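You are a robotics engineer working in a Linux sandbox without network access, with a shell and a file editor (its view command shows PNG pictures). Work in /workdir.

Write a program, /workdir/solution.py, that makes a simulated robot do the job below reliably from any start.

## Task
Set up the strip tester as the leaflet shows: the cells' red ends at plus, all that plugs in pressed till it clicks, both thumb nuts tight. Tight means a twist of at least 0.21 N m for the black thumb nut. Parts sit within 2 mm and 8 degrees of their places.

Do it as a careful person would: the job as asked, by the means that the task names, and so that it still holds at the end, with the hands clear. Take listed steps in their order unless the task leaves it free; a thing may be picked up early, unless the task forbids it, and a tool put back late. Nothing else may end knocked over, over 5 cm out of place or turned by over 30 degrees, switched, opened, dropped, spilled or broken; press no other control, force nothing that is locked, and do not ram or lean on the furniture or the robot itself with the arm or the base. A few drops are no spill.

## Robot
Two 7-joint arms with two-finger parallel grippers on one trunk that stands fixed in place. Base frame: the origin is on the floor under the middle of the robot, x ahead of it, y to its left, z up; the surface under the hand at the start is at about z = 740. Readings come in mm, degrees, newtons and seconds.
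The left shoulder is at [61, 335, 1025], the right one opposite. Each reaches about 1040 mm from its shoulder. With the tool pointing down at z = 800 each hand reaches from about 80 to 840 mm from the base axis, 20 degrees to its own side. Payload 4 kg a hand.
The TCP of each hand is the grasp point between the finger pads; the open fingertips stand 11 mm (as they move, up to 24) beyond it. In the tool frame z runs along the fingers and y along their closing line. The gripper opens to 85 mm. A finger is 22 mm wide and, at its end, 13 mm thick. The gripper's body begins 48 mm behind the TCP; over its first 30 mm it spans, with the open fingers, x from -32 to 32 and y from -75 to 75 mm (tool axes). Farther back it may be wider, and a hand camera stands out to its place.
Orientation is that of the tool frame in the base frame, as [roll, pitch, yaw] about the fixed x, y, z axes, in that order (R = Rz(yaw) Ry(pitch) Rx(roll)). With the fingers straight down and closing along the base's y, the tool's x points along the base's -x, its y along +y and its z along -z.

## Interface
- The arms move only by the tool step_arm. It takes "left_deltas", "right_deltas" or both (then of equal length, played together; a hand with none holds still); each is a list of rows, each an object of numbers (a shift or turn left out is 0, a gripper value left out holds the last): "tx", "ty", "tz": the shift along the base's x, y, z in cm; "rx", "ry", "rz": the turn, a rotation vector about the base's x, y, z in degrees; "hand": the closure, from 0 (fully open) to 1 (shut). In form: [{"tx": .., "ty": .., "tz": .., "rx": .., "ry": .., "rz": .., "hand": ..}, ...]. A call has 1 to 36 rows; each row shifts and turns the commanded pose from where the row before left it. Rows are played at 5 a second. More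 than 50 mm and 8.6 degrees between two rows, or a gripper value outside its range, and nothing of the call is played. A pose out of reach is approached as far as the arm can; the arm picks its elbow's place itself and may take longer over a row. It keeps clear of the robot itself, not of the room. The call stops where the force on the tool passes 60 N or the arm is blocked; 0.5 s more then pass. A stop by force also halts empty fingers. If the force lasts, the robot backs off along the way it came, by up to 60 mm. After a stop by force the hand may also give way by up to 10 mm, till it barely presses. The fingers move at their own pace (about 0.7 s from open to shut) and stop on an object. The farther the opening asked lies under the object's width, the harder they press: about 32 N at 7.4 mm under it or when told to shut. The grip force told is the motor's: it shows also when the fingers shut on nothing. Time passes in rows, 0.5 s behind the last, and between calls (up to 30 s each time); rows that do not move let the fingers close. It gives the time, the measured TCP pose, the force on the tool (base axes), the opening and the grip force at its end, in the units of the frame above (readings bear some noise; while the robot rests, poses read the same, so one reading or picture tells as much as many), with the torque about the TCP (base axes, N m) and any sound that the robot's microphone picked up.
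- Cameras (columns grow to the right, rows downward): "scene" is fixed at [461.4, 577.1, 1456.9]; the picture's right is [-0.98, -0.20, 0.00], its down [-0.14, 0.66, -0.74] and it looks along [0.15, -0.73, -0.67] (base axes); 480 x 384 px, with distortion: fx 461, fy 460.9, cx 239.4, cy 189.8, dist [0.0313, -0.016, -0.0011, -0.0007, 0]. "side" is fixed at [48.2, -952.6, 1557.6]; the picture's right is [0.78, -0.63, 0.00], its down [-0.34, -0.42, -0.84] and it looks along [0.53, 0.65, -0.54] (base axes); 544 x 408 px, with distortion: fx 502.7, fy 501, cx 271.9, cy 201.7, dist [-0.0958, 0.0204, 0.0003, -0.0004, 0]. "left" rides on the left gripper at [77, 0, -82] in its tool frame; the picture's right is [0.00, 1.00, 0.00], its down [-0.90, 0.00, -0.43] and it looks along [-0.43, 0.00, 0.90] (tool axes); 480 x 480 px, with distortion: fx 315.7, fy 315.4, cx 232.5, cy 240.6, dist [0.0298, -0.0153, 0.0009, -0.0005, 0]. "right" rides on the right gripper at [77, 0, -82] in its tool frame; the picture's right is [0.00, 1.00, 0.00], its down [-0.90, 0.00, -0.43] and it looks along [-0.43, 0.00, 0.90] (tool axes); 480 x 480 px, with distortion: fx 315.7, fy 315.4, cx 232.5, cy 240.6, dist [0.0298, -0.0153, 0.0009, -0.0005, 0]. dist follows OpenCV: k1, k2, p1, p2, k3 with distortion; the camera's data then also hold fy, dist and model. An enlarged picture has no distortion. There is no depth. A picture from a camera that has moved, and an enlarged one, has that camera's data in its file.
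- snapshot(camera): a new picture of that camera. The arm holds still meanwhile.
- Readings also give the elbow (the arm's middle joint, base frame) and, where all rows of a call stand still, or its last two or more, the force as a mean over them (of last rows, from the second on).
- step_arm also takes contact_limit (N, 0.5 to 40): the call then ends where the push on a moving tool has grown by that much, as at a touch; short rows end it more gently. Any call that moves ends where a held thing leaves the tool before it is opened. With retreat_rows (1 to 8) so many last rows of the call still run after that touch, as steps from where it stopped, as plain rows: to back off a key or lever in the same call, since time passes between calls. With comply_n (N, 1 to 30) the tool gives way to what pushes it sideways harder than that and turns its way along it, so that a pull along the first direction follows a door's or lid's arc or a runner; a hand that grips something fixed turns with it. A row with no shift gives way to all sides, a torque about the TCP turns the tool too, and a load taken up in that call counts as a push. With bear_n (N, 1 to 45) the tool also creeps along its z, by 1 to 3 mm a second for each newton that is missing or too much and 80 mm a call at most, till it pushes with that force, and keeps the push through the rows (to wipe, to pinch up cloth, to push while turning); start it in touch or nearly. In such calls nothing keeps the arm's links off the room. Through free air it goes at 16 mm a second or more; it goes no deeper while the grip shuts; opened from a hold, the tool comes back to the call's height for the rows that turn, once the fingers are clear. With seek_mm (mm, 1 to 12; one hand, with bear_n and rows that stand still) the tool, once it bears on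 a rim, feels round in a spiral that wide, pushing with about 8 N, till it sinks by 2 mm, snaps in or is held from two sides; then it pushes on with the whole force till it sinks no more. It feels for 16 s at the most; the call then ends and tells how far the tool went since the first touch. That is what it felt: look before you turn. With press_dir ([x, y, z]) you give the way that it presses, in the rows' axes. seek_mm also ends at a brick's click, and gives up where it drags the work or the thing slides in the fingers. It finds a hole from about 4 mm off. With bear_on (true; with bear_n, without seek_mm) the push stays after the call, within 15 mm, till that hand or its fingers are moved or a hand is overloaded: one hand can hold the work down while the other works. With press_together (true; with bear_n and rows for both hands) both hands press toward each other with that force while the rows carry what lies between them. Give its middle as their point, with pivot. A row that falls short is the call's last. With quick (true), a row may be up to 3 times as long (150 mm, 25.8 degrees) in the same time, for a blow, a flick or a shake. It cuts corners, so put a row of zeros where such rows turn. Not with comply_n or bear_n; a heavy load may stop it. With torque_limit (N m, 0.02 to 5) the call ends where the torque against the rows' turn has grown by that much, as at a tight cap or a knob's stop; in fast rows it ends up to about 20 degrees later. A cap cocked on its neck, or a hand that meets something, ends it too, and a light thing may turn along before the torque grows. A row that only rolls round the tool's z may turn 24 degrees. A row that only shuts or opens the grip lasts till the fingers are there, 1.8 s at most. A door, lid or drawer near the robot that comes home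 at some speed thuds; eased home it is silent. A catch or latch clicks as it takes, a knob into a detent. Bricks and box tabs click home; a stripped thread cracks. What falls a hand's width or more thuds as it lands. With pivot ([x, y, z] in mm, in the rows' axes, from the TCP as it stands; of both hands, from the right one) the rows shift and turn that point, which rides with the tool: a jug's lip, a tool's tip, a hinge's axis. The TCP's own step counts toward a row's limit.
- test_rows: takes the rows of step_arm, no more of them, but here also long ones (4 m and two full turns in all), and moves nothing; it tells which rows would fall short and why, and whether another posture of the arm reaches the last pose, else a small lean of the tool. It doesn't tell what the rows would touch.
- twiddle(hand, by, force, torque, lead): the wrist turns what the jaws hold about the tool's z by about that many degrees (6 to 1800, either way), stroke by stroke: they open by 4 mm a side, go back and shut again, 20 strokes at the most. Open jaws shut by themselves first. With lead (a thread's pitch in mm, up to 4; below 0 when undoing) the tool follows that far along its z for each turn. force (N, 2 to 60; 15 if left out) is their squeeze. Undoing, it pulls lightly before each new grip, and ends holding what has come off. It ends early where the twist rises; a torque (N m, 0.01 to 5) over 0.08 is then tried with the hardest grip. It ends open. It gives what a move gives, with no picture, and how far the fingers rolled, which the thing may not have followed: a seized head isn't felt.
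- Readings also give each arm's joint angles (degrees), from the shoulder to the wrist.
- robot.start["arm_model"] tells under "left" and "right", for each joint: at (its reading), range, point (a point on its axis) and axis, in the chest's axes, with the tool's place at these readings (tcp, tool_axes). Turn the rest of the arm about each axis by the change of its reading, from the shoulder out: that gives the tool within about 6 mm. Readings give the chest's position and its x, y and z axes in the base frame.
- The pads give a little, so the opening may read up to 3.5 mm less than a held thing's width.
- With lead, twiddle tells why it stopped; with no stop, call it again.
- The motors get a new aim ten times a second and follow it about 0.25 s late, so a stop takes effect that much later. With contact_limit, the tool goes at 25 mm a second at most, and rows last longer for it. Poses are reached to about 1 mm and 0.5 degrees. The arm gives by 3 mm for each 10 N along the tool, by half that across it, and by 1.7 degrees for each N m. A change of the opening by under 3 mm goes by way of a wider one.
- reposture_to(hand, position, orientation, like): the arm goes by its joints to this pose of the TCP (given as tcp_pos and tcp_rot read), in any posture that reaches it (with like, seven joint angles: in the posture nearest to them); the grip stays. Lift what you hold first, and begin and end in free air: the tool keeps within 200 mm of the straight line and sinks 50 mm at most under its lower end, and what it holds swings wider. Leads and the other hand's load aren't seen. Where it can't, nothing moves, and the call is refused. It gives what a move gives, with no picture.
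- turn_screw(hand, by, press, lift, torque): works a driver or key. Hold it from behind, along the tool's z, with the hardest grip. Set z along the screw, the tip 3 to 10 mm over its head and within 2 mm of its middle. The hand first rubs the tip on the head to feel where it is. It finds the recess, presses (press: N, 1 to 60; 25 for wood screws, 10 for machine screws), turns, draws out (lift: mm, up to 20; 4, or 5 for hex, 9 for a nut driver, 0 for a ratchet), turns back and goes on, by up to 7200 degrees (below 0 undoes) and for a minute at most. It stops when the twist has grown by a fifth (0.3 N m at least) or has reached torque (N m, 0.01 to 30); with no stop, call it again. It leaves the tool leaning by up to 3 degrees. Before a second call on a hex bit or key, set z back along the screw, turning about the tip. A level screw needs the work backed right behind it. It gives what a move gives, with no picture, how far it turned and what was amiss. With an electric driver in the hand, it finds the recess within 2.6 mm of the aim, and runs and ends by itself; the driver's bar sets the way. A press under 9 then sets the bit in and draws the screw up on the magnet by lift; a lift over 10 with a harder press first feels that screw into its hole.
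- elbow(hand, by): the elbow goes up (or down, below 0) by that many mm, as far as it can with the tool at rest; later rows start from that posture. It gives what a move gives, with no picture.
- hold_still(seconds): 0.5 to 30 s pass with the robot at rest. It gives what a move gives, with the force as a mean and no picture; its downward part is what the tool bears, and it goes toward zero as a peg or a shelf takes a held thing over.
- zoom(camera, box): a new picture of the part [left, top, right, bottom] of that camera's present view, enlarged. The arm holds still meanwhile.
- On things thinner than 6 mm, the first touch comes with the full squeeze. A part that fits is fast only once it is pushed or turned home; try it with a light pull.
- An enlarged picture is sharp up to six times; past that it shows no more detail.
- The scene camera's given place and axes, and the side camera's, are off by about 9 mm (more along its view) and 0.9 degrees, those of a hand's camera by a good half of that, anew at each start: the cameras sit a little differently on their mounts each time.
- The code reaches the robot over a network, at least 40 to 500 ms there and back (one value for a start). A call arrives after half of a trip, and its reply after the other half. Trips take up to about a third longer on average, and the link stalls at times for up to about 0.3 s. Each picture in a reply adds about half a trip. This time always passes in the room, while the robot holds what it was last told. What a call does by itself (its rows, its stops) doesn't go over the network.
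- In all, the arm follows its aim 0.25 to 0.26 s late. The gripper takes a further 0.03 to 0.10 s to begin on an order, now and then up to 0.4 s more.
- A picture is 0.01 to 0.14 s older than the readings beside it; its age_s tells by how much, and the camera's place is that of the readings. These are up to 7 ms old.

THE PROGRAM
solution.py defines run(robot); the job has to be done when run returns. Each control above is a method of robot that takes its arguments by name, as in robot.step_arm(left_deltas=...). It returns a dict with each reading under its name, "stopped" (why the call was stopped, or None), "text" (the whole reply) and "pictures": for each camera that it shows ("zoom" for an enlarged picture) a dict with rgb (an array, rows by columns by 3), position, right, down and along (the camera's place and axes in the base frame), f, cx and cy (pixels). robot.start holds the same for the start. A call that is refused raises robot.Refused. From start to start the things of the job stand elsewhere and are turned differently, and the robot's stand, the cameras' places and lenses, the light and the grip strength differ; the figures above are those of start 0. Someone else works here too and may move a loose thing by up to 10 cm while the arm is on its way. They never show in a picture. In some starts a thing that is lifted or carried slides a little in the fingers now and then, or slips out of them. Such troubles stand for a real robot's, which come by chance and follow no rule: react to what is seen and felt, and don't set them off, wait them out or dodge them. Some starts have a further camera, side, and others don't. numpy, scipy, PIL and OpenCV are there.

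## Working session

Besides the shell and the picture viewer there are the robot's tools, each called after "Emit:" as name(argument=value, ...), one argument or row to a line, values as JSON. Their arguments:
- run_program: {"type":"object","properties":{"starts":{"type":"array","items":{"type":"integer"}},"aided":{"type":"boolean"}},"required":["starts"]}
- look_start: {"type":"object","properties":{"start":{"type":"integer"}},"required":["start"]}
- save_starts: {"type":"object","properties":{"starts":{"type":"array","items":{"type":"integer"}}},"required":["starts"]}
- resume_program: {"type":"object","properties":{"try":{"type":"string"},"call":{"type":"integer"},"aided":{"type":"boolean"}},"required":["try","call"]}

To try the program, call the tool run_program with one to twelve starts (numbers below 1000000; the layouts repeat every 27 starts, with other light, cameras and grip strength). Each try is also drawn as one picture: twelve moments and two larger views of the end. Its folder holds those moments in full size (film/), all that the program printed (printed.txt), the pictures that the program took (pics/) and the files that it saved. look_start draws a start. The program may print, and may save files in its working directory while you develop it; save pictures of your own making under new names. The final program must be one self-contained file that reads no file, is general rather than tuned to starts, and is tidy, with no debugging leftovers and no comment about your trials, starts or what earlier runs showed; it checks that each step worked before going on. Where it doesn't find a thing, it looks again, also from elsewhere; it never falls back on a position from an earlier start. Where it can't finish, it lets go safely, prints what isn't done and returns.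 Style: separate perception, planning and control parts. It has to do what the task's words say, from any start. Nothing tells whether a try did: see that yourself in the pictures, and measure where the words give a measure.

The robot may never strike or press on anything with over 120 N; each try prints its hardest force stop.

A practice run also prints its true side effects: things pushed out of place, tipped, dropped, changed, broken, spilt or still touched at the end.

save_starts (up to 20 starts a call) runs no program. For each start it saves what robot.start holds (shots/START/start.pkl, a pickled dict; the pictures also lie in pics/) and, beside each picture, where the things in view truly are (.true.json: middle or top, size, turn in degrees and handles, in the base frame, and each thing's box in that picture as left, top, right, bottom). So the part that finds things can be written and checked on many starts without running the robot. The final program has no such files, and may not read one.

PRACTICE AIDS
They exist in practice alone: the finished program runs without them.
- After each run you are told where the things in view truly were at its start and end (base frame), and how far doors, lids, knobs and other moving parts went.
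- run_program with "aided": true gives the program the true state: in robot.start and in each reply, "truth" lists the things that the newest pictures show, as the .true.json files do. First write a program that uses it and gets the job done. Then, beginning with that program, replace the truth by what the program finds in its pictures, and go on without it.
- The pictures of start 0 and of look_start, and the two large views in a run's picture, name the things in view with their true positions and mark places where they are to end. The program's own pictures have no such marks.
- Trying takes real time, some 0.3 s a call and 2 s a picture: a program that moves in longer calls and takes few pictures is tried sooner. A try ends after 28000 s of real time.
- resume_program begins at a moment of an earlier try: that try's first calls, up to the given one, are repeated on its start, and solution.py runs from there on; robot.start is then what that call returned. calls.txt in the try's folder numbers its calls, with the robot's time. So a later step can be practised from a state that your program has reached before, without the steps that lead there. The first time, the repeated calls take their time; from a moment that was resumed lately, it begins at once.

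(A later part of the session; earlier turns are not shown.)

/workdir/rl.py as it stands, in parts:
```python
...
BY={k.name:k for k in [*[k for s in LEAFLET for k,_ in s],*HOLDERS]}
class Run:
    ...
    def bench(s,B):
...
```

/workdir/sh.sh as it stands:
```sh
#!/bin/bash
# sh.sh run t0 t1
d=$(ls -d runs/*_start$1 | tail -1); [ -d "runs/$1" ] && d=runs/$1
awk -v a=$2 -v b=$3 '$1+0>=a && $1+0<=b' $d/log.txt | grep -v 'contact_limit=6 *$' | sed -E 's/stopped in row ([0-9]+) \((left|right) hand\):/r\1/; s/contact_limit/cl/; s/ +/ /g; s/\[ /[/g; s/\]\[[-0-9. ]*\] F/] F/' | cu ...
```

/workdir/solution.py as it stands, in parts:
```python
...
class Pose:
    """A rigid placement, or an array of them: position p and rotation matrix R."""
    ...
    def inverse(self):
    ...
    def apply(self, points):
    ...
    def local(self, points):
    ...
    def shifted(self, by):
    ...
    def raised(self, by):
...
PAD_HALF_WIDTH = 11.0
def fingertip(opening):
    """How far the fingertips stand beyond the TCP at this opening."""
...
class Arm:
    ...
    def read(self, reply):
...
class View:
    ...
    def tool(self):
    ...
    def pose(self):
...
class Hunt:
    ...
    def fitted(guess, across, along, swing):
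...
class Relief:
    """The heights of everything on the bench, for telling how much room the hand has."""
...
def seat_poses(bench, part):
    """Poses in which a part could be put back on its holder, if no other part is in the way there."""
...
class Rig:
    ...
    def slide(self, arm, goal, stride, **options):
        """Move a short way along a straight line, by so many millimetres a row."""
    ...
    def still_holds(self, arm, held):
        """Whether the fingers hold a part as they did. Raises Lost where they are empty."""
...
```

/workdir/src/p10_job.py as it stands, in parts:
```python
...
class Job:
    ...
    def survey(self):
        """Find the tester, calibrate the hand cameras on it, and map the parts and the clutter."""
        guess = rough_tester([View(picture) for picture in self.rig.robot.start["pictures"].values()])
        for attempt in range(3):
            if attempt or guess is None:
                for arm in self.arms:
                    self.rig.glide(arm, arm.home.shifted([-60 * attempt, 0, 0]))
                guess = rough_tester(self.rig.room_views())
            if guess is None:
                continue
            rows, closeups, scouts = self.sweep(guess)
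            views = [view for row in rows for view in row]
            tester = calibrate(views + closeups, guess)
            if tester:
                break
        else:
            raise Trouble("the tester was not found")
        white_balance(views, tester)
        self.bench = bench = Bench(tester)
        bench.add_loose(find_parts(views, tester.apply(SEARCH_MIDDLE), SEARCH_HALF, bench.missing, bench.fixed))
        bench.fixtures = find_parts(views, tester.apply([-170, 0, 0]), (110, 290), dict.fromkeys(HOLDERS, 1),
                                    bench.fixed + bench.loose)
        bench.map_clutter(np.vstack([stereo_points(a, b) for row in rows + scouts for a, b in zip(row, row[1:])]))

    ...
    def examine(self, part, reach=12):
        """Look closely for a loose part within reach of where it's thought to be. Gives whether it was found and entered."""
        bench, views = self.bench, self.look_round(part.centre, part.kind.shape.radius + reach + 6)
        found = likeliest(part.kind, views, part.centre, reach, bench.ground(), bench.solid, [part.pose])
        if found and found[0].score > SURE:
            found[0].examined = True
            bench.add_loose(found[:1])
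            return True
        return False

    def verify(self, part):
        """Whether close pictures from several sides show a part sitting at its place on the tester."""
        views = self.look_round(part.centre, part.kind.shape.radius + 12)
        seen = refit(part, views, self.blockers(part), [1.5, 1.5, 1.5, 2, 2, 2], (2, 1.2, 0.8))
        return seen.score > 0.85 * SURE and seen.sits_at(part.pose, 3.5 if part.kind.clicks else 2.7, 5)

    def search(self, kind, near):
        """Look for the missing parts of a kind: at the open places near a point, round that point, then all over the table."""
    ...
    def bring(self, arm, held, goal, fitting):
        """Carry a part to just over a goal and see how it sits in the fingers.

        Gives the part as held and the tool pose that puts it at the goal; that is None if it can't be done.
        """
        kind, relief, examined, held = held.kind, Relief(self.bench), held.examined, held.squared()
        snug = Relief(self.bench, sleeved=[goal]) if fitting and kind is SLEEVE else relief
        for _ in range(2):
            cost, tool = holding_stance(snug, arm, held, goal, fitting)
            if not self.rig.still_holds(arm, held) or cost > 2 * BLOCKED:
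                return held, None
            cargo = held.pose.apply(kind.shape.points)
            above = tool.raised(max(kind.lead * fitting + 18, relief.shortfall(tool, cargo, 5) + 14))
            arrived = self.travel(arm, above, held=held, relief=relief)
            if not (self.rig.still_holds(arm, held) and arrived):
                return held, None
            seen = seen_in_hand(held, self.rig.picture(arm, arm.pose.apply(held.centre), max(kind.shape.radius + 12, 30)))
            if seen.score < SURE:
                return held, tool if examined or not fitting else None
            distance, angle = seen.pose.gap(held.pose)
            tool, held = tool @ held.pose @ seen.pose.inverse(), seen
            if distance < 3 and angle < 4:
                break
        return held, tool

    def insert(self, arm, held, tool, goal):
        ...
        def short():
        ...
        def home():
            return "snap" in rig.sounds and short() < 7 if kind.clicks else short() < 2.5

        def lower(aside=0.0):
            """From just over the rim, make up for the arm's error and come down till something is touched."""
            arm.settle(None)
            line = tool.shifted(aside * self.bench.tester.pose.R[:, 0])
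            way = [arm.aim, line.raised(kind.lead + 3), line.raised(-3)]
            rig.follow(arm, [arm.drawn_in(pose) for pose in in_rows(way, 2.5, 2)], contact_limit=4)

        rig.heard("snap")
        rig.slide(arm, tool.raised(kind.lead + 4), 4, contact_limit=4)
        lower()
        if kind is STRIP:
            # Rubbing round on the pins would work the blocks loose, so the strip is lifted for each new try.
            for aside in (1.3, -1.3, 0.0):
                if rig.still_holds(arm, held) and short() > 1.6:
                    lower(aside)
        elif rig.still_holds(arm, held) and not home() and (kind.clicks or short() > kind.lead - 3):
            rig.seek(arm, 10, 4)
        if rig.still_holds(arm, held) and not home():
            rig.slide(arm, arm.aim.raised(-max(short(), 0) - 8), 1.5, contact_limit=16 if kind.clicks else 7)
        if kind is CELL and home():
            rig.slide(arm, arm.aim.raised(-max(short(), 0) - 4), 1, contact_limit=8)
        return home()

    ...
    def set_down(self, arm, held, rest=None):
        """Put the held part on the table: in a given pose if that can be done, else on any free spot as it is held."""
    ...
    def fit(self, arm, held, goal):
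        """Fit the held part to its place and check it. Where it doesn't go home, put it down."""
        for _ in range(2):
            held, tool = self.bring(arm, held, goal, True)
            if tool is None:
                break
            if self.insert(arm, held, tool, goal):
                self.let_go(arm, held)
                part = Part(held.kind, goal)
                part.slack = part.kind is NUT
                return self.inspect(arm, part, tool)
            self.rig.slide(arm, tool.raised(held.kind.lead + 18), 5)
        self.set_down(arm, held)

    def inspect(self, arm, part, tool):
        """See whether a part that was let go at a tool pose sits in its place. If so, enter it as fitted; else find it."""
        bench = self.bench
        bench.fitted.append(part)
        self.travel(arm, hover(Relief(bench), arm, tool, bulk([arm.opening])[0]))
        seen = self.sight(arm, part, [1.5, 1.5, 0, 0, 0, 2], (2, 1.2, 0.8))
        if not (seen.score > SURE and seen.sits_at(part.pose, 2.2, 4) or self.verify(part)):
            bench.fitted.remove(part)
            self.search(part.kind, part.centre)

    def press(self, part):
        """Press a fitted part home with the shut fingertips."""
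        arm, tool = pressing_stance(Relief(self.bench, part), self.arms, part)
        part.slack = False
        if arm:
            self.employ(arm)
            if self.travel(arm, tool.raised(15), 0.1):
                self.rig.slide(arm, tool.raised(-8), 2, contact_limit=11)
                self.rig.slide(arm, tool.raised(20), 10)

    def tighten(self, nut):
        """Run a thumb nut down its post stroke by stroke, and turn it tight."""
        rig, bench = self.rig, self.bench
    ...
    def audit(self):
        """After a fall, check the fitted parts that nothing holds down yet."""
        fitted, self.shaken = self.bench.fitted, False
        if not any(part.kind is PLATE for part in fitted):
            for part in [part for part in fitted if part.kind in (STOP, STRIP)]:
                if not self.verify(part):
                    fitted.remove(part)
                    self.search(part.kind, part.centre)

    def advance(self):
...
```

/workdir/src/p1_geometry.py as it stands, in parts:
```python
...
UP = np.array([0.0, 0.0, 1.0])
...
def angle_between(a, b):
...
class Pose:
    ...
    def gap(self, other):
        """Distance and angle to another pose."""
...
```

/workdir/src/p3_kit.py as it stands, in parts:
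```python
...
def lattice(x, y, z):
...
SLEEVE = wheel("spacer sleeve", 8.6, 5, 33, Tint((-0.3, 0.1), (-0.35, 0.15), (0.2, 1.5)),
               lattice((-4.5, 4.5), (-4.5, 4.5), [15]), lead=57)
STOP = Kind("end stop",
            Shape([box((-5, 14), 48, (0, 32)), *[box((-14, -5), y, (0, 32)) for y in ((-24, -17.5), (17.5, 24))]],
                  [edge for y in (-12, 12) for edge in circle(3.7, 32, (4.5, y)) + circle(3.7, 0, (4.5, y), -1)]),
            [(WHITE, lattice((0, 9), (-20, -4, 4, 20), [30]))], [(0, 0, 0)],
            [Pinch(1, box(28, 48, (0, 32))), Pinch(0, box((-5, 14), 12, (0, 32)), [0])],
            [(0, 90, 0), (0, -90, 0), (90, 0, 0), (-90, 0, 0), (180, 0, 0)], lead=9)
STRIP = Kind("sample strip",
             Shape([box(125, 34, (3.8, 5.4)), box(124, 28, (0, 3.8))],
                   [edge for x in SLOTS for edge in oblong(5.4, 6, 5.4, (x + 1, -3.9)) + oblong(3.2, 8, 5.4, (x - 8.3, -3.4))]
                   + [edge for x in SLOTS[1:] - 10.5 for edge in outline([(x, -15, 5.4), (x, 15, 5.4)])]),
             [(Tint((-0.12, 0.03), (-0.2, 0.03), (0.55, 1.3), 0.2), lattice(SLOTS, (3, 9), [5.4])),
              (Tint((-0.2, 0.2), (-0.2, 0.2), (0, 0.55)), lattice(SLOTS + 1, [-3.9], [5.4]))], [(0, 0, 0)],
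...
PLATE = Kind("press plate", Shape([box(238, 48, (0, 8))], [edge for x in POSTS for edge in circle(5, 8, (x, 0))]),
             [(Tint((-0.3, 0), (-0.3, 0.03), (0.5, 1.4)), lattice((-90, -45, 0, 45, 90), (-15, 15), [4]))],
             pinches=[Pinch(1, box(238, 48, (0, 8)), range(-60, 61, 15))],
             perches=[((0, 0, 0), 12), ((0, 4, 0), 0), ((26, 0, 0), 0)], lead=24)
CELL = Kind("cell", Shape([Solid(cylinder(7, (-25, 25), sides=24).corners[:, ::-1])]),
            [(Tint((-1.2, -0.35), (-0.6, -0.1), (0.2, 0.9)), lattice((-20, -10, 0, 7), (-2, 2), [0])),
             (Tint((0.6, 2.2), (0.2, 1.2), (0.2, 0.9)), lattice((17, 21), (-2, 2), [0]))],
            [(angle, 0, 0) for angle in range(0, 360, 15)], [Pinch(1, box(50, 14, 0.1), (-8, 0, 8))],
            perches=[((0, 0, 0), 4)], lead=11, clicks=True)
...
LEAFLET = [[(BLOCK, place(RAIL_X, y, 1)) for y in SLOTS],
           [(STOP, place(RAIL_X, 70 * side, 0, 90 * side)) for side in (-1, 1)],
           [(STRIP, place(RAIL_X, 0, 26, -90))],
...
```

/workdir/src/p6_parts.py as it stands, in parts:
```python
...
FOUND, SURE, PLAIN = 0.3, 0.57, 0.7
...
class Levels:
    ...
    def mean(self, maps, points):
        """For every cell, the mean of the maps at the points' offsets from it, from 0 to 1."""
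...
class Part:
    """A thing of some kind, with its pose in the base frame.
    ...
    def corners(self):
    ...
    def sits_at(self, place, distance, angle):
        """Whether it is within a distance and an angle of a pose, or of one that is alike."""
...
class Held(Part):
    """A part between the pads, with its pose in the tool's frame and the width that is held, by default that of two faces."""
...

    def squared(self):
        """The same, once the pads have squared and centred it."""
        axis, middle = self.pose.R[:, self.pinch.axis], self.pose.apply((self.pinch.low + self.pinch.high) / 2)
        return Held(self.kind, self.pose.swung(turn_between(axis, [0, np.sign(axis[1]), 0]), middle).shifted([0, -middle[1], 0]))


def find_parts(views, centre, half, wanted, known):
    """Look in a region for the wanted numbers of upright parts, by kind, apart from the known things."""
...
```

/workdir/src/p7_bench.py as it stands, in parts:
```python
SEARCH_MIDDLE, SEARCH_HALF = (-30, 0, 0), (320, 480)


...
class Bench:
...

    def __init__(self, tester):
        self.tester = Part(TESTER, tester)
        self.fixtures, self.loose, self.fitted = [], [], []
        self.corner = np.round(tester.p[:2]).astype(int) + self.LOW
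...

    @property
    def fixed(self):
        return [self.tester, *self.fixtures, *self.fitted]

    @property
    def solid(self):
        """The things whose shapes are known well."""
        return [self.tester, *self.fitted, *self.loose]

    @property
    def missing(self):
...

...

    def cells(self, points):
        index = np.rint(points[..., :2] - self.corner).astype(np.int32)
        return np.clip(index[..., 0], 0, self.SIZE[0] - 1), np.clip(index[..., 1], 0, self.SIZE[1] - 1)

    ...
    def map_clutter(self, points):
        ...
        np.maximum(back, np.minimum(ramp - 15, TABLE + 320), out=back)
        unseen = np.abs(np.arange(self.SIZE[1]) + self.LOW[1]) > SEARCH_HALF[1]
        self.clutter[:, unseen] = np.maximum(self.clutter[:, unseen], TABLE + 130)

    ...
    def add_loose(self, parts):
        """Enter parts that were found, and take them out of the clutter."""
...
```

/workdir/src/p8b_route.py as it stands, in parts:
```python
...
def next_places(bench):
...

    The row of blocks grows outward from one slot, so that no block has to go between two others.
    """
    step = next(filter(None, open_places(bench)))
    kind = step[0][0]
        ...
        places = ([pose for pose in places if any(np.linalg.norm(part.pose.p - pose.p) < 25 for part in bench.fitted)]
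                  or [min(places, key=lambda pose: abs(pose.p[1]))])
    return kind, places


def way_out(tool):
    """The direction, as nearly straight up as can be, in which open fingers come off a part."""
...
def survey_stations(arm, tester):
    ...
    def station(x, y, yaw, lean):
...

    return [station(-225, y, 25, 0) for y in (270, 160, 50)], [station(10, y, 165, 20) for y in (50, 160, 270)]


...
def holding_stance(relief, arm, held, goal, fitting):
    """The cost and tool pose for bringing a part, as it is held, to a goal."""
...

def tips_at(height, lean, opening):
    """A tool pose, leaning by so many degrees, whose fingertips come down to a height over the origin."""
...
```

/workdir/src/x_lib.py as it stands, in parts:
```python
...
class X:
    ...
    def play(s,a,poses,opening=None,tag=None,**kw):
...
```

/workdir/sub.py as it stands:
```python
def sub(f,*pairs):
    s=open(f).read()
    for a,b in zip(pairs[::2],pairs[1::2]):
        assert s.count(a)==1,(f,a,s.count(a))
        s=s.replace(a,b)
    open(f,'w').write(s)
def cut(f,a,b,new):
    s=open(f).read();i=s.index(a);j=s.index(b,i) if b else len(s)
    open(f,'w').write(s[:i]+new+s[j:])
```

```bash
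cd /workdir; cat > e1.py <<'E'
exec(open('sub.py').read())
J='src/p10_job.py'
sub(J,
'''        return seen.score > 0.85 * SURE and seen.sits_at(part.pose, 3.5 if part.kind.clicks else 2.7, 5)
''','''        proud = seen.corners[:, 2].max() - part.corners[:, 2].max()
        return seen.score > 0.85 * SURE and seen.sits_at(part.pose, 3.5 if part.kind.clicks else 2.7, 5) and proud < 3.7

    def confirm(self, part):
        """Check on a part that is entered as fitted. If it isn't in its place, find it."""
        if not self.verify(part):
            self.bench.fitted.remove(part)
            self.search(part.kind, part.centre)
''',
'''        if found and found[0].score > SURE:
''','''        if found and bench.trust(found[0]) > SURE:
''',
'''        bench.add_loose(find_parts(views, tester.apply(SEARCH_MIDDLE), SEARCH_HALF, bench.missing, bench.fixed))
''','''        bench.add_loose(find_parts(views, tester.apply([-30, 0, 0]), (320, KIT_WIDTH + 15), bench.missing, bench.fixed))
''',
'''        snug = Relief(self.bench, sleeved=[goal]) if fitting and kind is SLEEVE else relief
''','''        snug = Relief(self.bench, sleeved=[goal]) if fitting and kind is SLEEVE else relief
        least_bite = min(held.bite - 2.5, 4.5) if fitting and kind.clicks else -np.inf
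''',
'''            tool, held = tool @ held.pose @ seen.pose.inverse(), seen
''','''            tool, held = tool @ held.pose @ seen.pose.inverse(), seen
            if held.bite < least_bite:
                return held, None
''',
'''            return "snap" in rig.sounds and short() < 7 if kind.clicks else short() < 2.5

        def lower(aside=0.0):
''','''            return "snap" in rig.sounds and short() < 7 if kind.clicks else short() < (1.8 if kind is STRIP else 2.5)

        def lower(x=0.0, y=0.0):
''',
'''            line = tool.shifted(aside * self.bench.tester.pose.R[:, 0])
''','''            line = tool.shifted(self.bench.tester.pose.R @ [x, y, 0])
''',
'''        lower()
        if kind is STRIP:
''','''        lower()
        if kind.clicks and not home() and short() < -1:
            return False
        if kind is STRIP:
''',
'''            for aside in (1.3, -1.3, 0.0):
                if rig.still_holds(arm, held) and short() > 1.6:
                    lower(aside)
''','''            for aside in [(0, 1.3), (0, -1.3), (1.3, 0), (-1.3, 0), (0, 0)]:
                if rig.still_holds(arm, held) and not home():
                    lower(*aside)
''',
'''            self.rig.slide(arm, tool.raised(held.kind.lead + 18), 5)
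        self.set_down(arm, held)
''','''            self.rig.slide(arm, tool.raised(held.kind.lead + 18), 5)
        self.shaken |= held.kind in (STRIP, PLATE)
        self.set_down(arm, held, best_seat(self.bench, arm, held))
''',
'''        if not (seen.score > SURE and seen.sits_at(part.pose, 2.2, 4) or self.verify(part)):
            bench.fitted.remove(part)
            self.search(part.kind, part.centre)
''','''        if not (seen.score > SURE and seen.sits_at(part.pose, 2.2, 4)):
            self.confirm(part)
        elif part.kind is STOP:
            part.pose = seen.pose
''',
'''                self.rig.slide(arm, tool.raised(20), 10)

''','''                self.rig.slide(arm, tool.raised(20), 10)
        self.confirm(part)

''',
'''        """After a fall, check the fitted parts that nothing holds down yet."""''',
'''        """After a mishap, check the fitted parts that nothing holds down yet."""''',
'''                if not self.verify(part):
                    fitted.remove(part)
                    self.search(part.kind, part.centre)
''','''                self.confirm(part)
''')
sub('src/p7_bench.py','''SEARCH_MIDDLE, SEARCH_HALF = (-30, 0, 0), (320, 480)
''','''# How far to each side of the tester its kit is laid out, and how far the survey sees.
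KIT_WIDTH, SURVEY_WIDTH = 395, 480
''','> SEARCH_HALF[1]','> SURVEY_WIDTH',
'''    def cells(self, points):
''','''    def trust(self, part):
        """The score of a find, lessened where it lies so far aside that it may belong to other work."""
        return part.score * (1 if abs(self.tester.pose.local(part.centre)[1]) < KIT_WIDTH else 0.8)

    def cells(self, points):
''')
sub('src/p3_kit.py','70 * side','69.4 * side')
sub('src/p6_parts.py','''    def squared(self):
''','''    @property
    def bite(self):
        """How far the pads reach over the faces that they hold."""
        face = self.pose.apply(lattice(*np.linspace(self.pinch.low, self.pinch.high, 15).T))
        return np.minimum(fingertip(self.width) - face[:, 2], PAD_HALF_WIDTH - np.abs(face[:, 0])).max()

    def squared(self):
''')
sub('src/p8b_route.py','''    The row of blocks grows outward from one slot, so that no block has to go between two others.
''','''    The row of blocks grows outward from one slot, so that no block has to go between two others.
    The strip goes midway between the end stops, which have some play.
''','''key=lambda pose: abs(pose.p[1]))])
''','''key=lambda pose: abs(pose.p[1]))])
    if kind is STRIP:
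        middle = np.mean([part.pose.p for part in bench.fitted if part.kind is STOP], axis=0)
        places = [Pose([*middle[:2], pose.p[2]], pose.R) for pose in places]
''','station(-225,','station(-250,',
'''def tips_at(''','''def best_seat(bench, arm, held):
    """The pose on its holder to which a part is best brought as it is held, or None."""
    relief = Relief(bench)
    return min(seat_poses(bench, held), key=lambda seat: holding_stance(relief, arm, held, seat, False)[0], default=None)


def tips_at(''')
E
python3 e1.py; grep -n "SEARCH_" src/*.py *.py | head; cat mk.sh; cat dev.py; ./mk.sh x_debug; python3 -c "import ast;ast.parse(open('solution.py').read())"; python3 -m pyflakes solution.py 2>&1 | head
```

```text
e1.py:17:'''        bench.add_loose(find_parts(views, tester.apply(SEARCH_MIDDLE), SEARCH_HALF, bench.missing, bench.fixed))
e1.py:80:sub('src/p7_bench.py','''SEARCH_MIDDLE, SEARCH_HALF = (-30, 0, 0), (320, 480)
e1.py:83:''','> SEARCH_HALF[1]','> SURVEY_WIDTH',
solution.py:1378:SEARCH_MIDDLE, SEARCH_HALF = (-30, 0, 0), (320, 480)
solution.py:1480:        unseen = np.abs(np.arange(self.SIZE[1]) + self.LOW[1]) > SEARCH_HALF[1]
solution.py:2154:        bench.add_loose(find_parts(views, tester.apply(SEARCH_MIDDLE), SEARCH_HALF, bench.missing, bench.fixed))
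t_det.py:12:    P=find_parts(V,T.apply([-30,0,0]),SEARCH_HALF,KINDS,[Part(TESTER,T)]);P+=find_parts(V,T.apply([-170,0,0]),(110,290),{h:1 for h in HOLDERS},P+[Part(TESTER,T)]);print('layout',s,len(P),round(time.time()-t0),end=': ')
t_det2.py:5:    P=find_parts(V,T.apply([-30,0,0]),SEARCH_HALF,W,[Part(TESTER,T)])
t_mem.py:12:bench.add_loose(find_parts(views, tester.apply(SEARCH_MIDDLE), SEARCH_HALF, bench.missing, bench.fixed));mark('parts')
t_sv.py:5:lv=Levels(views,tester.apply(SEARCH_MIDDLE),SEARCH_HALF)
#!/bin/bash
cd /workdir; python3 build.py p0_head p1_geometry p2_hand p3_kit p4_vision p5_tester p6_parts p6b_hunt p7_bench p8_plan p8b_route p9_rig p10_job "$@" && python3 -c "import solution" && (python3 -m pyflakes solution.py 2>/dev/null | grep -v redefinition; true)
import pickle,json,glob,time,os
for _p in os.environ.get('PARTS','p0_head p1_geometry p2_hand p3_kit p4_vision p5_tester p6_parts p6b_hunt p7_bench p8_plan p8b_route p9_rig p10_job').split(): exec(compile(open(f'src/{_p}.py').read(),f'src/{_p}.py','exec'))
from montage import montage
np.set_printoptions(suppress=True,precision=2,linewidth=170)
TESTERS={int(k):v for k,v in json.load(open('tester.json')).items()}
def load_survey(d):
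    s=int(d.split('start')[-1].strip('/'))%27;st=pickle.load(open(f'shots/{s}/start.pkl','rb'));arms={n:Arm(n,st) for n in('left','right')}
    L=pickle.load(open(d+'/log.pkl','rb'));V=[]
    for l in L:
        v=View(l['pic'],arms[l['hand']]);v.tag=l['tag'];v.l=l;v.opening=l.get('w',85);v.reading=Pose(l['p'],l['R']);V.append(v)
    return s,st,arms,V
def overlay(v,items,z=1,gamma=.75,crop=None):
    im=cv2.resize((255*(v.rgb[:,:,::-1]/255.)**gamma).astype('u1'),None,fx=z,fy=z,interpolation=cv2.INTER_CUBIC).copy()
    for sh,pose in items:
        e=Edges(v,sh,pose).search(1);m=e.matched(.5)
        for u,k in zip(e.pixels,m): cv2.circle(im,(int((u[0]+.5)*z*16-8),int((u[1]+.5)*z*16-8)),12,(0,255,255) if k else (255,0,255),-1,cv2.LINE_AA,4)
    return im

def ortho(v,z,x0,x1,y0,y1,cell=1.,img=None):
    g=level_grid(np.arange(x1,x0,-cell),np.arange(y1,y0,-cell),z);px=v.project(g)
    o=v.sample(v.rgb if img is None else img,px);return o*(v.sample(v.clear,px,cv2.INTER_NEAREST)>0)[...,None]
def grid_on(o,x0,x1,y0,y1,cell=1.,step=50):
    o=np.ascontiguousarray(o)
    for x in range(int(x0//step+1)*step,int(x1),step): r=int((x1-x)/cell);o[r,::4]=(0,255,255);cv2.putText(o,str(x),(2,r-2),0,.45,(0,255,255),1)
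    for y in range(int(y0//step+1)*step,int(y1),step): c=int((y1-y)/cell);o[::4,c]=(0,255,255);cv2.putText(o,str(y),(c+2,12),0,.45,(0,255,255),1)
    return o
def fit_dims(make,x0,pose,views,spread,reaches=(3,2,1.5,1,.7,.5),pspread=(5,5,0,0,0,5),blockers=()):
    """make(x)->Shape with fixed topology; numeric dims fit through edge offsets"""
    x=np.array(x0,float);spread=np.array(spread,float)
    for reach in reaches:
        sh=make(x);pose=fit_pose(sh,pose,views,pspread,(reach,),blockers=blockers)
        E=[Edges(v,sh,pose,blockers).search(reach) for v in views]
        r=np.concatenate([(e.offset/e.scale)[e.found] for e in E]);J=[]
        for k in range(len(x)):
            s2=make(x+.02*np.eye(len(x))[k]);col=[]
            for e in E:
                P=e.local[e.found]
                if len(s2.points)==len(sh.points):
                    i=np.array([np.argmin(abs(sh.points-p).sum(1)) for p in P],int);Q=s2.points[i]
                else: Q=P
                col.append(((e.view.project(pose.apply(Q))-e.pixels[e.found])*e.across[e.found]).sum(1)/e.scale[e.found]/.02)
            J.append(np.concatenate(col))
        for k in range(6):
            if pspread[k]: J.append(np.concatenate([((e.view.project(pose.nudged(.02*np.eye(6)[k]).apply(e.local[e.found]))-e.pixels[e.found])*e.across[e.found]).sum(1)/e.scale[e.found]/.02 for e in E]))
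        J=np.array(J).T;sp=np.r_[spread,[p for p in pspread if p]];d=np.zeros(len(sp))
        for _ in range(5):
            w=1/(1+((r-J@d)/(.4*reach))**2)**2
            d=np.linalg.solve(J.T@(J*w[:,None])+np.diag(sp**-2.),J.T@(w*r))
        x+=d[:len(x)];st=np.zeros(6);st[np.array(pspread)>0]=d[len(x):];pose=pose.nudged(st)
    return x,pose,np.median(abs(r))
def crop(v,items,P,rad,out=300):
    u=v.project(np.array(P,float));r=rad*v.scale(np.array(P,float));z=out/2/r
    im=cv2.warpAffine((255*(v.rgb[:,:,::-1]/255.)**.75).astype('u1'),np.array([[z,0,out/2-z*u[0]],[0,z,out/2-z*u[1]]]),(out,out),flags=cv2.INTER_CUBIC)
    for sh,pose in items:
        e=Edges(v,sh,pose).search(1);m=e.matched(.5)
        for q,k in zip((e.pixels-u)*z+out/2,m): cv2.circle(im,(int(q[0]*16),int(q[1]*16)),14,(0,255,255) if k else (255,0,255),-1,cv2.LINE_AA,4)
    return im
python3.13: No module named pyflakes
```

```bash
cd /workdir; export OMP_NUM_THREADS=1 OPENBLAS_NUM_THREADS=1; sed -i 's/tester.apply(SEARCH_MIDDLE), *SEARCH_HALF/tester.apply([-30,0,0]),(320,410)/' t_mem.py t_sv.py; cat > t_bite.py <<'E'
exec(open('rl.py').read())
np.set_printoptions(precision=1,floatmode='fixed')
B=collections.defaultdict(list)
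for d in sorted(glob.glob('runs/02[0-9]*_start*')):
    if not os.path.exists(d+'/log.pkl'): continue
    r=Run(d)
    for f in r.fits:
        k=BY[f['kind']];a,b=Pose(*f['a']),Pose(*f['b'])
        if f['by']=='verify':
            A,S=Part(k,a),Part(k,b);print('   verify',d[14:],f['v'][0],k.name,'s%.2f'%f['s'],S.centre-A.centre,'proud %.1f'%(S.corners[:,2].max()-A.corners[:,2].max()),'ang %.1f'%a.gap(b)[1])
        if f['by']!='inhand' or not k.clicks: continue
        l=r.L['views'][f['v'][0]];tool=Pose(*l['reading']);h,s=Held(k,tool.inverse()@a),Held(k,tool.inverse()@b);B[k.name].append(h.bite)
        if s.bite<h.bite-2: print(d[14:],f['v'][0],k.name,'bite %.1f -> %.1f'%(h.bite,s.bite),'REGRIP'*int(s.bite<min(h.bite-2.5,4.5)))
for k,v in B.items(): print(k,np.percentile(v,[0,5,25,50,75,100]))
E
python3 t_bite.py
```

```text
   verify 162 108 end stop s0.97 [-0.7  0.8 -0.3] proud -0.1 ang 1.8
   verify 162 112 end stop s0.99 [-1.0 -1.1 -0.4] proud -0.4 ang 1.4
   verify 162 116 sample strip s0.57 [-0.2 -0.4  0.1] proud 0.7 ang 1.3
183 28 probe block bite 6.7 -> 3.4 REGRIP
   verify 186 25 probe block s0.16 [-0.6 -0.1 -0.1] proud 0.1 ang 1.2
   verify 186 29 probe block s0.18 [-0.2  0.1 -0.7] proud -0.5 ang 1.4
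166 28 probe block bite 9.2 -> 6.5 
   verify 166 75 end stop s0.99 [-0.0  0.5 -0.0] proud 0.2 ang 0.5
   verify 166 79 end stop s0.98 [ 0.5 -0.7 -0.2] proud -0.1 ang 0.2
166 107 cell bite 3.3 -> 0.9 
   verify 182 65 cell s0.81 [ 0.3 -0.4  1.0] proud 1.0 ang 0.3
   verify 185 92 cell s0.79 [ 0.2 -0.8  0.6] proud 0.7 ang 1.0
187 22 probe block bite 7.1 -> 3.4 REGRIP
   verify 198 90 cell s0.11 [ 0.0 -0.4 -1.1] proud -1.1 ang 0.3
198 157 cell bite 2.1 -> 0.1 
201 84 fuse bite 10.0 -> 6.3 
203 19 probe block bite 7.8 -> 5.2 
203 29 probe block bite 9.2 -> 6.6 
203 33 probe block bite 6.5 -> 3.7 REGRIP
   verify 203 51 end stop s0.99 [-1.0 -1.2 -0.4] proud -0.2 ang 0.4
   verify 203 106 end stop s0.97 [-0.9 -1.1  0.2] proud 0.4 ang 0.5
   verify 203 110 end stop s0.98 [-0.4  0.3  0.4] proud 0.5 ang 0.5
   verify 203 114 sample strip s0.88 [-0.9 -0.6  0.0] proud 0.4 ang 0.4
   verify 204 84 press plate s0.80 [-0.9 -0.7 -1.1] proud -0.2 ang 1.4
   verify 204 107 thumb nut s0.81 [ 0.9 -1.1 -0.7] proud -0.5 ang 0.5
   verify 204 120 thumb nut s0.84 [-1.1 -0.8  0.4] proud 0.8 ang 1.6
   verify 204 125 thumb nut s0.72 [-0.9 -1.0  0.2] proud 0.6 ang 1.5
   verify 204 145 cell s0.92 [-0.8 -1.0  0.2] proud 0.6 ang 1.1
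   verify 204 155 relay s0.74 [-0.0 -1.0 -1.1] proud -1.0 ang 0.9
206 39 probe block bite 8.8 -> 5.3 
   verify 211 47 sample strip s0.17 [ 0.6  0.2 -1.1] proud -0.1 ang 1.8
211 99 relay bite 10.8 -> 7.4 
216 22 probe block bite 6.0 -> 3.4 REGRIP
216 27 probe block bite 6.5 -> 3.8 REGRIP
probe block [ 1.4  4.9  6.7  7.7  9.0 11.0]
cell [0.3 0.6 2.3 2.8 3.3 4.0]
fuse [ 5.9  8.1  9.6  9.9 10.3 10.9]
relay [ 7.4  7.5 10.6 10.8 10.9 11.0]
green lamp [3.5 4.3 5.0 5.5 6.1 8.4]
red lamp [3.7 4.5 5.0 5.1 5.6 6.9]
```

```bash
cd /workdir; export OMP_NUM_THREADS=1 OPENBLAS_NUM_THREADS=1; cat > t_bite.py <<'E'
exec(open('rl.py').read())
np.set_printoptions(precision=1,floatmode='fixed')
B=collections.defaultdict(list)
def area(h):
    lo,hi=h.pinch.low,h.pinch.high;face=h.pose.apply(lattice(*np.linspace(lo,hi,25).T));m=(face[:,2]<fingertip(h.width))&(abs(face[:,0])<11)
    return m.mean()*np.prod(np.delete(hi-lo,h.pinch.axis))
for d in sorted(glob.glob('runs/02[0-9]*_start*')):
    if not os.path.exists(d+'/log.pkl'): continue
    r=Run(d)
    for f in r.fits:
        k=BY[f['kind']];a,b=Pose(*f['a']),Pose(*f['b'])
        if f['by']!='inhand' or not k.clicks or k is CELL: continue
        l=r.L['views'][f['v'][0]];tool=Pose(*l['reading']);h,s=Held(k,tool.inverse()@a),Held(k,tool.inverse()@b);B[k.name].append(area(h))
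        if s.bite<h.bite-2 or area(s)<45: print(d[14:],f['v'][0],k.name,'bite %.1f -> %.1f area %.0f -> %.0f'%(h.bite,s.bite,area(h),area(s)),'lean %.0f'%angle_between(tool.R[:,2],-UP),'REGRIP'*int(s.bite<min(h.bite-2.5,4.5)))
for k,v in B.items(): print(k,np.percentile(v,[0,5,25,50,75,100]))
E
python3 t_bite.py; ./sh.sh 216 120 260 170 | grep -v "travel\|plan#" | head -70
```

```text
173 85 green lamp bite 6.1 -> 5.6 area 1 -> 1 lean 0 
173 88 red lamp bite 5.2 -> 4.5 area 1 -> 1 lean 0 
180 98 green lamp bite 4.8 -> 4.5 area 1 -> 1 lean 0 
180 101 red lamp bite 5.1 -> 4.9 area 1 -> 1 lean 0 
183 28 probe block bite 6.7 -> 3.4 area 66 -> 20 lean 21 REGRIP
183 29 probe block bite 3.0 -> 2.9 area 15 -> 14 lean 22 
183 86 green lamp bite 6.3 -> 5.9 area 1 -> 1 lean 0 
183 89 red lamp bite 4.6 -> 4.5 area 1 -> 1 lean 0 
186 104 green lamp bite 5.5 -> 5.2 area 1 -> 1 lean 0 
186 107 red lamp bite 4.7 -> 4.1 area 1 -> 1 lean 0 
188 81 green lamp bite 6.1 -> 6.1 area 1 -> 1 lean 10 
188 84 red lamp bite 5.6 -> 5.1 area 1 -> 1 lean 0 
166 28 probe block bite 9.2 -> 6.5 area 134 -> 95 lean 0 
166 133 green lamp bite 4.7 -> 4.6 area 1 -> 1 lean 0 
166 136 red lamp bite 5.3 -> 4.7 area 1 -> 1 lean 0 
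181 89 green lamp bite 5.7 -> 5.7 area 1 -> 1 lean 10 
181 92 red lamp bite 6.9 -> 6.6 area 1 -> 1 lean 20 
182 93 green lamp bite 4.4 -> 4.2 area 1 -> 1 lean 0 
182 96 red lamp bite 5.5 -> 4.9 area 1 -> 1 lean 0 
185 103 green lamp bite 4.6 -> 3.9 area 1 -> 1 lean 0 
185 106 red lamp bite 5.1 -> 4.8 area 1 -> 1 lean 0 
187 22 probe block bite 7.1 -> 3.4 area 96 -> 33 lean 10 REGRIP
187 23 probe block bite 3.1 -> 3.2 area 29 -> 30 lean 10 
187 77 green lamp bite 7.3 -> 7.2 area 1 -> 1 lean 0 
187 80 red lamp bite 6.0 -> 5.9 area 1 -> 1 lean 0 
190 75 green lamp bite 5.7 -> 5.5 area 1 -> 1 lean 20 
190 78 red lamp bite 5.1 -> 4.8 area 1 -> 1 lean 0 
192 89 green lamp bite 5.1 -> 5.0 area 1 -> 1 lean 0 
192 92 red lamp bite 6.8 -> 6.7 area 1 -> 1 lean 10 
197 96 green lamp bite 8.4 -> 8.3 area 1 -> 1 lean 0 
197 99 red lamp bite 5.0 -> 4.5 area 1 -> 1 lean 0 
198 40 probe block bite 3.5 -> 2.1 area 36 -> 14 lean 10 
198 166 green lamp bite 5.7 -> 5.5 area 1 -> 1 lean 0 
198 169 red lamp bite 5.0 -> 5.1 area 1 -> 1 lean 0 
199 77 green lamp bite 5.4 -> 4.5 area 1 -> 1 lean 0 
199 80 red lamp bite 4.9 -> 4.4 area 1 -> 1 lean 0 
201 84 fuse bite 10.0 -> 6.3 area 120 -> 72 lean 0 
201 96 green lamp bite 3.5 -> 4.1 area 1 -> 1 lean 0 
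201 99 red lamp bite 3.7 -> 4.3 area 1 -> 1 lean 0 
203 19 probe block bite 7.8 -> 5.2 area 127 -> 68 lean 20 
203 29 probe block bite 9.2 -> 6.6 area 125 -> 81 lean 10 
203 33 probe block bite 6.5 -> 3.7 area 82 -> 36 lean 10 REGRIP
203 157 green lamp bite 5.3 -> 5.2 area 1 -> 1 lean 10 
203 160 red lamp bite 5.1 -> 5.2 area 1 -> 1 lean 10 
204 160 green lamp bite 6.3 -> 6.1 area 1 -> 1 lean 10 
204 163 red lamp bite 5.1 -> 5.2 area 1 -> 1 lean 0 
206 31 probe block bite 6.3 -> 4.8 area 59 -> 37 lean 20 
206 39 probe block bite 8.8 -> 5.3 area 112 -> 63 lean 10 
211 99 relay bite 10.8 -> 7.4 area 330 -> 117 lean 10 
211 110 green lamp bite 5.3 -> 5.7 area 1 -> 1 lean 0 
211 113 red lamp bite 6.5 -> 6.8 area 1 -> 1 lean 0 
216 22 probe block bite 6.0 -> 3.4 area 49 -> 14 lean 41 REGRIP
216 23 probe block bite 3.1 -> 1.5 area 12 -> 3 lean 42 
216 24 probe block bite 1.4 -> 1.6 area 3 -> 3 lean 43 
216 27 probe block bite 6.5 -> 3.8 area 59 -> 23 lean 41 REGRIP
216 28 probe block bite 4.0 -> 4.2 area 25 -> 26 lean 42 
216 99 probe block bite 6.9 -> 5.8 area 57 -> 41 lean 31 
216 155 probe block bite 5.2 -> 3.6 area 61 -> 32 lean 31 
216 156 probe block bite 3.9 -> 4.0 area 34 -> 35 lean 33 
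probe block [  3.3  47.3  68.6 106.7 136.2 280.8]
fuse [ 72.2  95.1 112.3 115.1 120.4 144.4]
relay [104.0 116.3 312.1 394.5 417.7 440.9]
green lamp [0.5 0.6 0.6 0.7 0.8 0.8]
red lamp [0.5 0.6 0.7 0.7 0.8 0.9]
 123.6 ~ sight probe block v21 s0.98 c1.00 [-0.5 0.5 -0.0][-0.0 -0.0 0.5]
 127.1 . slide R 5 [582.4 87.6 776.5] y-43 l[-29 28] e [0.8 0.2 0.7] 0.2 F [0.2 0.3 0.4] T [-2 -2 -1] w42.8/0 sw48 cl=5 
 128.3 . take R 1 [583.0 87.3 776.8] y-43 l[-29 27] e [1.1 -0.2 0.7] 0.1 F [-0.3 0.7 -0.8] T [3 -1 0] w30.0/42 sw46 
 129.6 . slide R 3 [583.3 86.6 782.8] y-43 l[-29 28] e [0.9 -0.8 0.4] 0.1 F [-0.4 0.0 0.2] T [-1 1 1] w30.0/42 sw49 cl=12 
 130.8 . slide R 3 [582.4 86.7 803.3] y-43 l[-29 27] e [-0.3 -0.4 -1.2] 0.1 F [-0.9 0.1 -1.1] T [-2 2 0] w30.0/42 sw47 
 130.8 take -> <probe block [-3.4 -0.9 28.7] t140 h90 s0.98>
 130.8 FIT R <probe block [-3.4 -0.9 28.7] t140 h90 s0.98> [809.4 -58.2 775.0]
 135.3 ~ inhand probe block v22 s0.89 [-2.1 0.1 3.4][0.2 -1.8 -0.0]
 137.8 ~ inhand probe block v23 s0.89 [-1.2 0.1 1.7][0.2 -1.1 -0.1]
 137.8 INSERT R <probe block [-6.8 0.2 33.8] t137 h90 s0.89> [804.6 -76.4 816.6] [809.4 -58.2 775.0]
 140.4 . slide R 7 [802.9 -75.5 827.0] y-88 l[6 43] e [-1.7 0.9 -0.6] 0.3 F [-0.5 -0.1 0.1] T [1 -2 0] w30.0/42 sw46 cl=4 
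 142.4 . lower R 7 [805.3 -76.0 813.6] y-88 l[5 43] e [0.7 0.4 0.0] 0.3 F [1.5 2.3 0.5] T [3 -5 -1] w30.0/42 sw44 cl=4 
 159.8 . seek R 3 [805.5 -74.0 812.1] y-89 l[6 42] e [0.6 2.2 -1.5] 1.3 F [-0.8 -7.7 9.5] T [-19 14 3] w30.0/42 sw43 bear_n=10 seek_mm=4 
 161.5 . slide R 6 [805.6 -74.0 811.9] y-89 l[6 43] e [-0.2 -2.4 10.6] 0.3 F [-1.9 -8.7 15.1] T [-12 21 9] w30.0/42 sw44 cl=16 
 161.5 insert -> False
 163.5 . slide R 7 [800.2 -70.7 830.4] y-88 l[5 44] e [-4.4 5.7 -11.2] 0.6 F [0.5 -0.4 -0.2] T [1 -2 1] w30.0/42 sw44 HEARD:pop
 165.1 ~ inhand probe block v24 s0.86 [0.1 0.3 -0.0][0.3 -0.7 0.0]
 165.1 INSERT R <probe block [-6.7 0.3 33.8] t137 h90 s0.86> [804.4 -76.8 816.2] [809.4 -58.2 775.0]
 167.9 . slide R 8 [803.3 -75.6 827.3] y-87 l[5 44] e [-1.1 1.2 0.1] 0.3 F [0.1 -0.2 -0.9] T [-1 3 -1] w30.0/42 sw46 cl=4 
 169.8 . lower R 7 [804.6 -76.0 816.6] y-88 l[6 44] e [0.2 0.8 3.4] 0.3 F [0.8 0.6 4.1] T [7 5 2] w30.0/42 sw45 cl=4 
 178.0 . seek R 3 [807.3 -75.1 811.4] y-87 l[3 42] e [2.8 1.3 -2.8] 2.8 F [3.8 3.1 -0.1] T [-12 5 3] w30.0/42 sw53 bear_n=10 seek_mm=4 STOP:r3 it sank and bears again, or
 178.0 insert -> True
 179.7 . release R 4 [800.1 -75.8 826.7] y-87 l[3 42] e [1.2 -0.2 0.3] 0.1 F [0.0 0.4 -0.5] T [-3 -1 3] w47.7/0 sw46 
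 181.7 ~ sight probe block v25 s0.98 c1.00 [-0.4 0.9 0.0][-0.0 0.0 1.2]
 181.7 PRESS <probe block [809.4 -37.2 787.5] t0 h-0 s1.00>
 190.1 . slide R 12 [806.4 -37.7 824.2] y-165 l[19 5] e [0.9 0.5 5.5] 0.3 F [-3.6 -1.9 6.1] T [0 14 4] w0.0/32 sw6 cl=11 HEARD:snap
 191.3 . slide R 3 [804.0 -38.5 842.0] y-165 l[19 5] e [-1.5 -0.3 -4.7] 0.2 F [0.2 -0.6 0.7] T [3 0 -2] w0.0/33 sw5 
 191.3 PRESS <probe block [809.4 -58.2 787.5] t0 h-0 s1.00>
 195.9 . slide R 12 [806.0 -59.0 824.9] y-165 l[20 5] e [0.6 0.2 6.2] 0.2 F [-3.2 -1.1 7.8] T [-1 7 2] w0.0/32 sw6 cl=11 
 197.1 . slide R 3 [803.4 -61.1 842.6] y-165 l[19 5] e [-2.0 -1.9 -4.1] 0.3 F [-0.4 0.5 -0.4] T [-4 0 -1] w0.0/33 sw5 
 197.1 TAKE <move 17.8 R <probe block [548.4 45.8 752.5] t0 h-3 s0.78> pick [547.6 31.1 775.8] y-93 l[2 40] w30 to [809.4 -79.2 775.0] fit>
 209.6 ~ sight probe block v26 s1.00 c1.00 [0.1 0.7 -0.0][-0.0 0.0 -0.3]
 213.1 . slide R 5 [547.6 31.8 775.3] y-93 l[2 40] e [-0.0 -0.0 -0.5] 0.3 F [-1.4 0.3 -0.1] T [-1 2 -1] w47.7/0 sw42 cl=5 
 214.3 . take R 1 [548.1 31.5 775.6] y-93 l[3 40] e [0.5 -0.3 0.0] 0.3 F [-0.5 0.5 0.9] T [-2 1 -4] w30.2/42 sw42 
 215.5 . slide R 3 [547.5 31.6 782.8] y-93 l[3 40] e [-0.3 -0.1 1.2] 0.2 F [-0.3 -0.2 1.2] T [-3 -3 -1] w30.2/42 sw42 cl=12 
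 216.7 . slide R 3 [547.1 32.6 804.1] y-93 l[3 40] e [-0.6 1.0 0.0] 0.1 F [0.7 0.1 -0.1] T [-4 -1 1] w30.2/42 sw42 
 216.7 take -> <probe block [-3.3 -0.5 27.3] t140 h90 s1.00>
 216.7 FIT R <probe block [-3.3 -0.5 27.3] t140 h90 s1.00> [809.4 -79.2 775.0]
 220.7 ~ inhand probe block v27 s0.91 [-2.1 0.2 3.1][0.1 -1.3 0.1]
 222.7 ~ inhand probe block v28 s0.90 [0.0 0.2 -0.1][0.2 -0.9 0.1]
 222.7 INSERT R <probe block [-5.5 0.4 30.3] t138 h90 s0.90> [804.9 -95.6 813.3] [809.4 -79.2 775.0]
 225.5 . slide R 8 [804.0 -95.0 824.9] y-88 l[5 42] e [-0.9 0.6 0.6] 0.4 F [0.0 0.1 0.4] T [0 2 2] w30.2/42 sw54 cl=4 
 227.5 . lower R 7 [805.2 -95.6 811.4] y-88 l[6 43] e [0.3 0.0 1.1] 0.6 F [2.0 2.8 2.2] T [9 -8 -5] w30.2/42 sw54 cl=4 
 245.8 . seek R 3 [810.6 -96.3 816.1] y-87 l[3 43] e [5.7 -0.5 5.5] 2.0 F [-3.7 12.8 16.9] T [56 19 -3] w30.2/41 sw82 bear_n=10 seek_mm=4 HEARD:pop HEARD:pop
 247.9 . slide R 7 [809.1 -103.4 815.4] y-88 l[4 44] e [5.9 -5.3 11.9] 0.7 F [1.4 8.9 24.9] T [70 9 -7] w30.2/42 sw56 cl=16 
 247.9 insert -> False
 249.7 . slide R 6 [801.8 -104.2 816.7] y-88 l[4 40] e [-3.1 -8.6 -21.6] 2.6 F [0.8 -1.4 1.8] T [-4 -1 -3] w30.2/42 sw49 
 252.6 ~ inhand probe block v29 s0.92 [1.7 0.4 -3.0][0.3 -2.1 0.2]
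 254.4 ~ inhand probe block v30 s0.98 [0.0 0.2 -0.0][0.1 -0.1 0.1]
 254.4 INSERT R <probe block [-3.7 0.6 27.3] t136 h90 s0.98> [805.2 -95.6 809.4] [809.4 -79.2 775.0]
 256.8 . slide R 8 [805.4 -94.8 820.7] y-87 l[5 44] e [0.2 0.8 0.3] 0.2 F [-0.3 0.4 -0.7] T [2 3 2] w30.2/42 sw50 cl=4 
 258.6 . lower R 7 [805.0 -94.5 813.9] y-88 l[5 45] e [-0.2 1.1 7.5] 0.5 F [0.2 2.6 1.1] T [10 -2 -1] w30.2/42 sw52 cl=4 STOP:r6 TOUCH
```

```bash
cd /workdir; python3 st_ins.py 23 b | tail -n +16 | cut -c1-200 | grep -v cell | head -40; python3 sf.py 216:22,23,24,27,29,30 >/dev/null; cat sf.py
```

```text
023 187 143  block OK  v22 0.98(-0.6,4.1,-1d) v23 0.95(0.0,-0.1,-0d) low -1.4 sw 26 
023 187 923 mb nut OK  v60 0.99(-1.7,-2.9,-1d) v61 0.99(0.0,-0.0,-0d) low 5.8 sw 29 seek [-0.1 -0.6 -7.8] 30 True
024 198 187  block OK  v28 0.97(-0.6,0.8,-3d) low 4.4 sw 24 seek [-0.8 -0.1 -5.1] 23 True
024 198 430 d stop OK  v51 0.98(-0.2,2.8,2d) low -0.3 sw 12 
024 198 461 d stop OK  v54 0.95(0.1,3.6,1d) v55 0.95(0.1,-0.1,0d) low -1.0 sw 23 
024 199 970 relay OK  v74 0.86(0.1,2.8,-0d) low 4.7 sw 1 seek [-0.3 -0.2 -4.5] 2 True
024 201 1019 fuse OK  v84 0.95(-0.1,3.8,0d) v85 0.80(-0.1,0.1,-1d) low 4.0 sw 16 seek [-1.2 -0.1 -5.8] 15 True
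024 201 1175 d lamp OK  v99 1.00(0.5,2.9,-2d) low -0.3 sw 0 
024 203 103  block OK  v19 0.98(-1.3,3.1,-0d) v20 0.97(0.1,-0.1,-1d) low 4.5 sw 18 seek [-0.8  1.1 -5.4] 19 True
024 203 196  block OK  v29 0.91(0.5,3.1,-0d) v30 0.92(-0.1,0.1,-0d) low -0.2 sw 43 
024 203 225  block OK  v33 0.98(-0.5,3.0,-1d) v34 0.98(-0.1,-0.0,-1d) low -0.3 sw 6 
024 206 316  block OK  v39 0.89(0.8,3.7,-1d) v40 0.90(-0.1,0.2,-0d) low -0.1 sw 12 
024 206 349 d stop OK  v43 0.86(0.7,3.3,-2d) v44 0.93(-0.2,0.3,-0d) low 9.3 sw 13 seek [-1.1 -2.6 -9.8] 11 True
024 206 380 d stop OK  v47 0.98(1.5,2.2,-0d) low -0.2 sw 2 
024 206 581  plate FAIL  v69 0.92(-1.2,3.6,-1d) v70 0.91(0.0,0.0,-0d) low 4.7 sw 26 
024 211 1175 relay FAIL  v99 1.00(-12.7,5.8,-27d) v100 1.00(0.0,-0.0,-0d) low -3.6 sw 12 seek [-5.5 -3.6 -6.2] 15 True
exec(open('rl.py').read())
# sf.py START:v,v,... START:h3 ...
o=[];lab=[];S=int(os.environ.get('S',280))
for a in sys.argv[1:]:
    d,items=a.split(':');r=Run(d)
    for it in items.split(','):
        if it[0]=='h':
            ps=r.hunt_pics(int(it[1:]),size=S);o+=ps;lab+=[f'{d} {it}']*len(ps)
        elif it[0]=='r':
            o.append(cv2.resize((255*(r.view(int(it[1:])).rgb[:,:,::-1]/255.)**.75).astype('u1'),(S,S),interpolation=cv2.INTER_AREA));lab.append(f'{d} {it}')
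        else:
            f=[f for f in r.fits if f['v'][0]==int(it)][-1];v=r.view(int(it))
            o.append(cv2.resize(overlay(v,[(BY[f['kind']].shape,Pose(*f['b']))]),(S,S),interpolation=cv2.INTER_AREA));lab.append(f"{d} v{it} {f['by'][:6]} {f['s']:.2f}")
montage(o,'v/a.png',int(os.environ.get('C',5)),1,lab)
```

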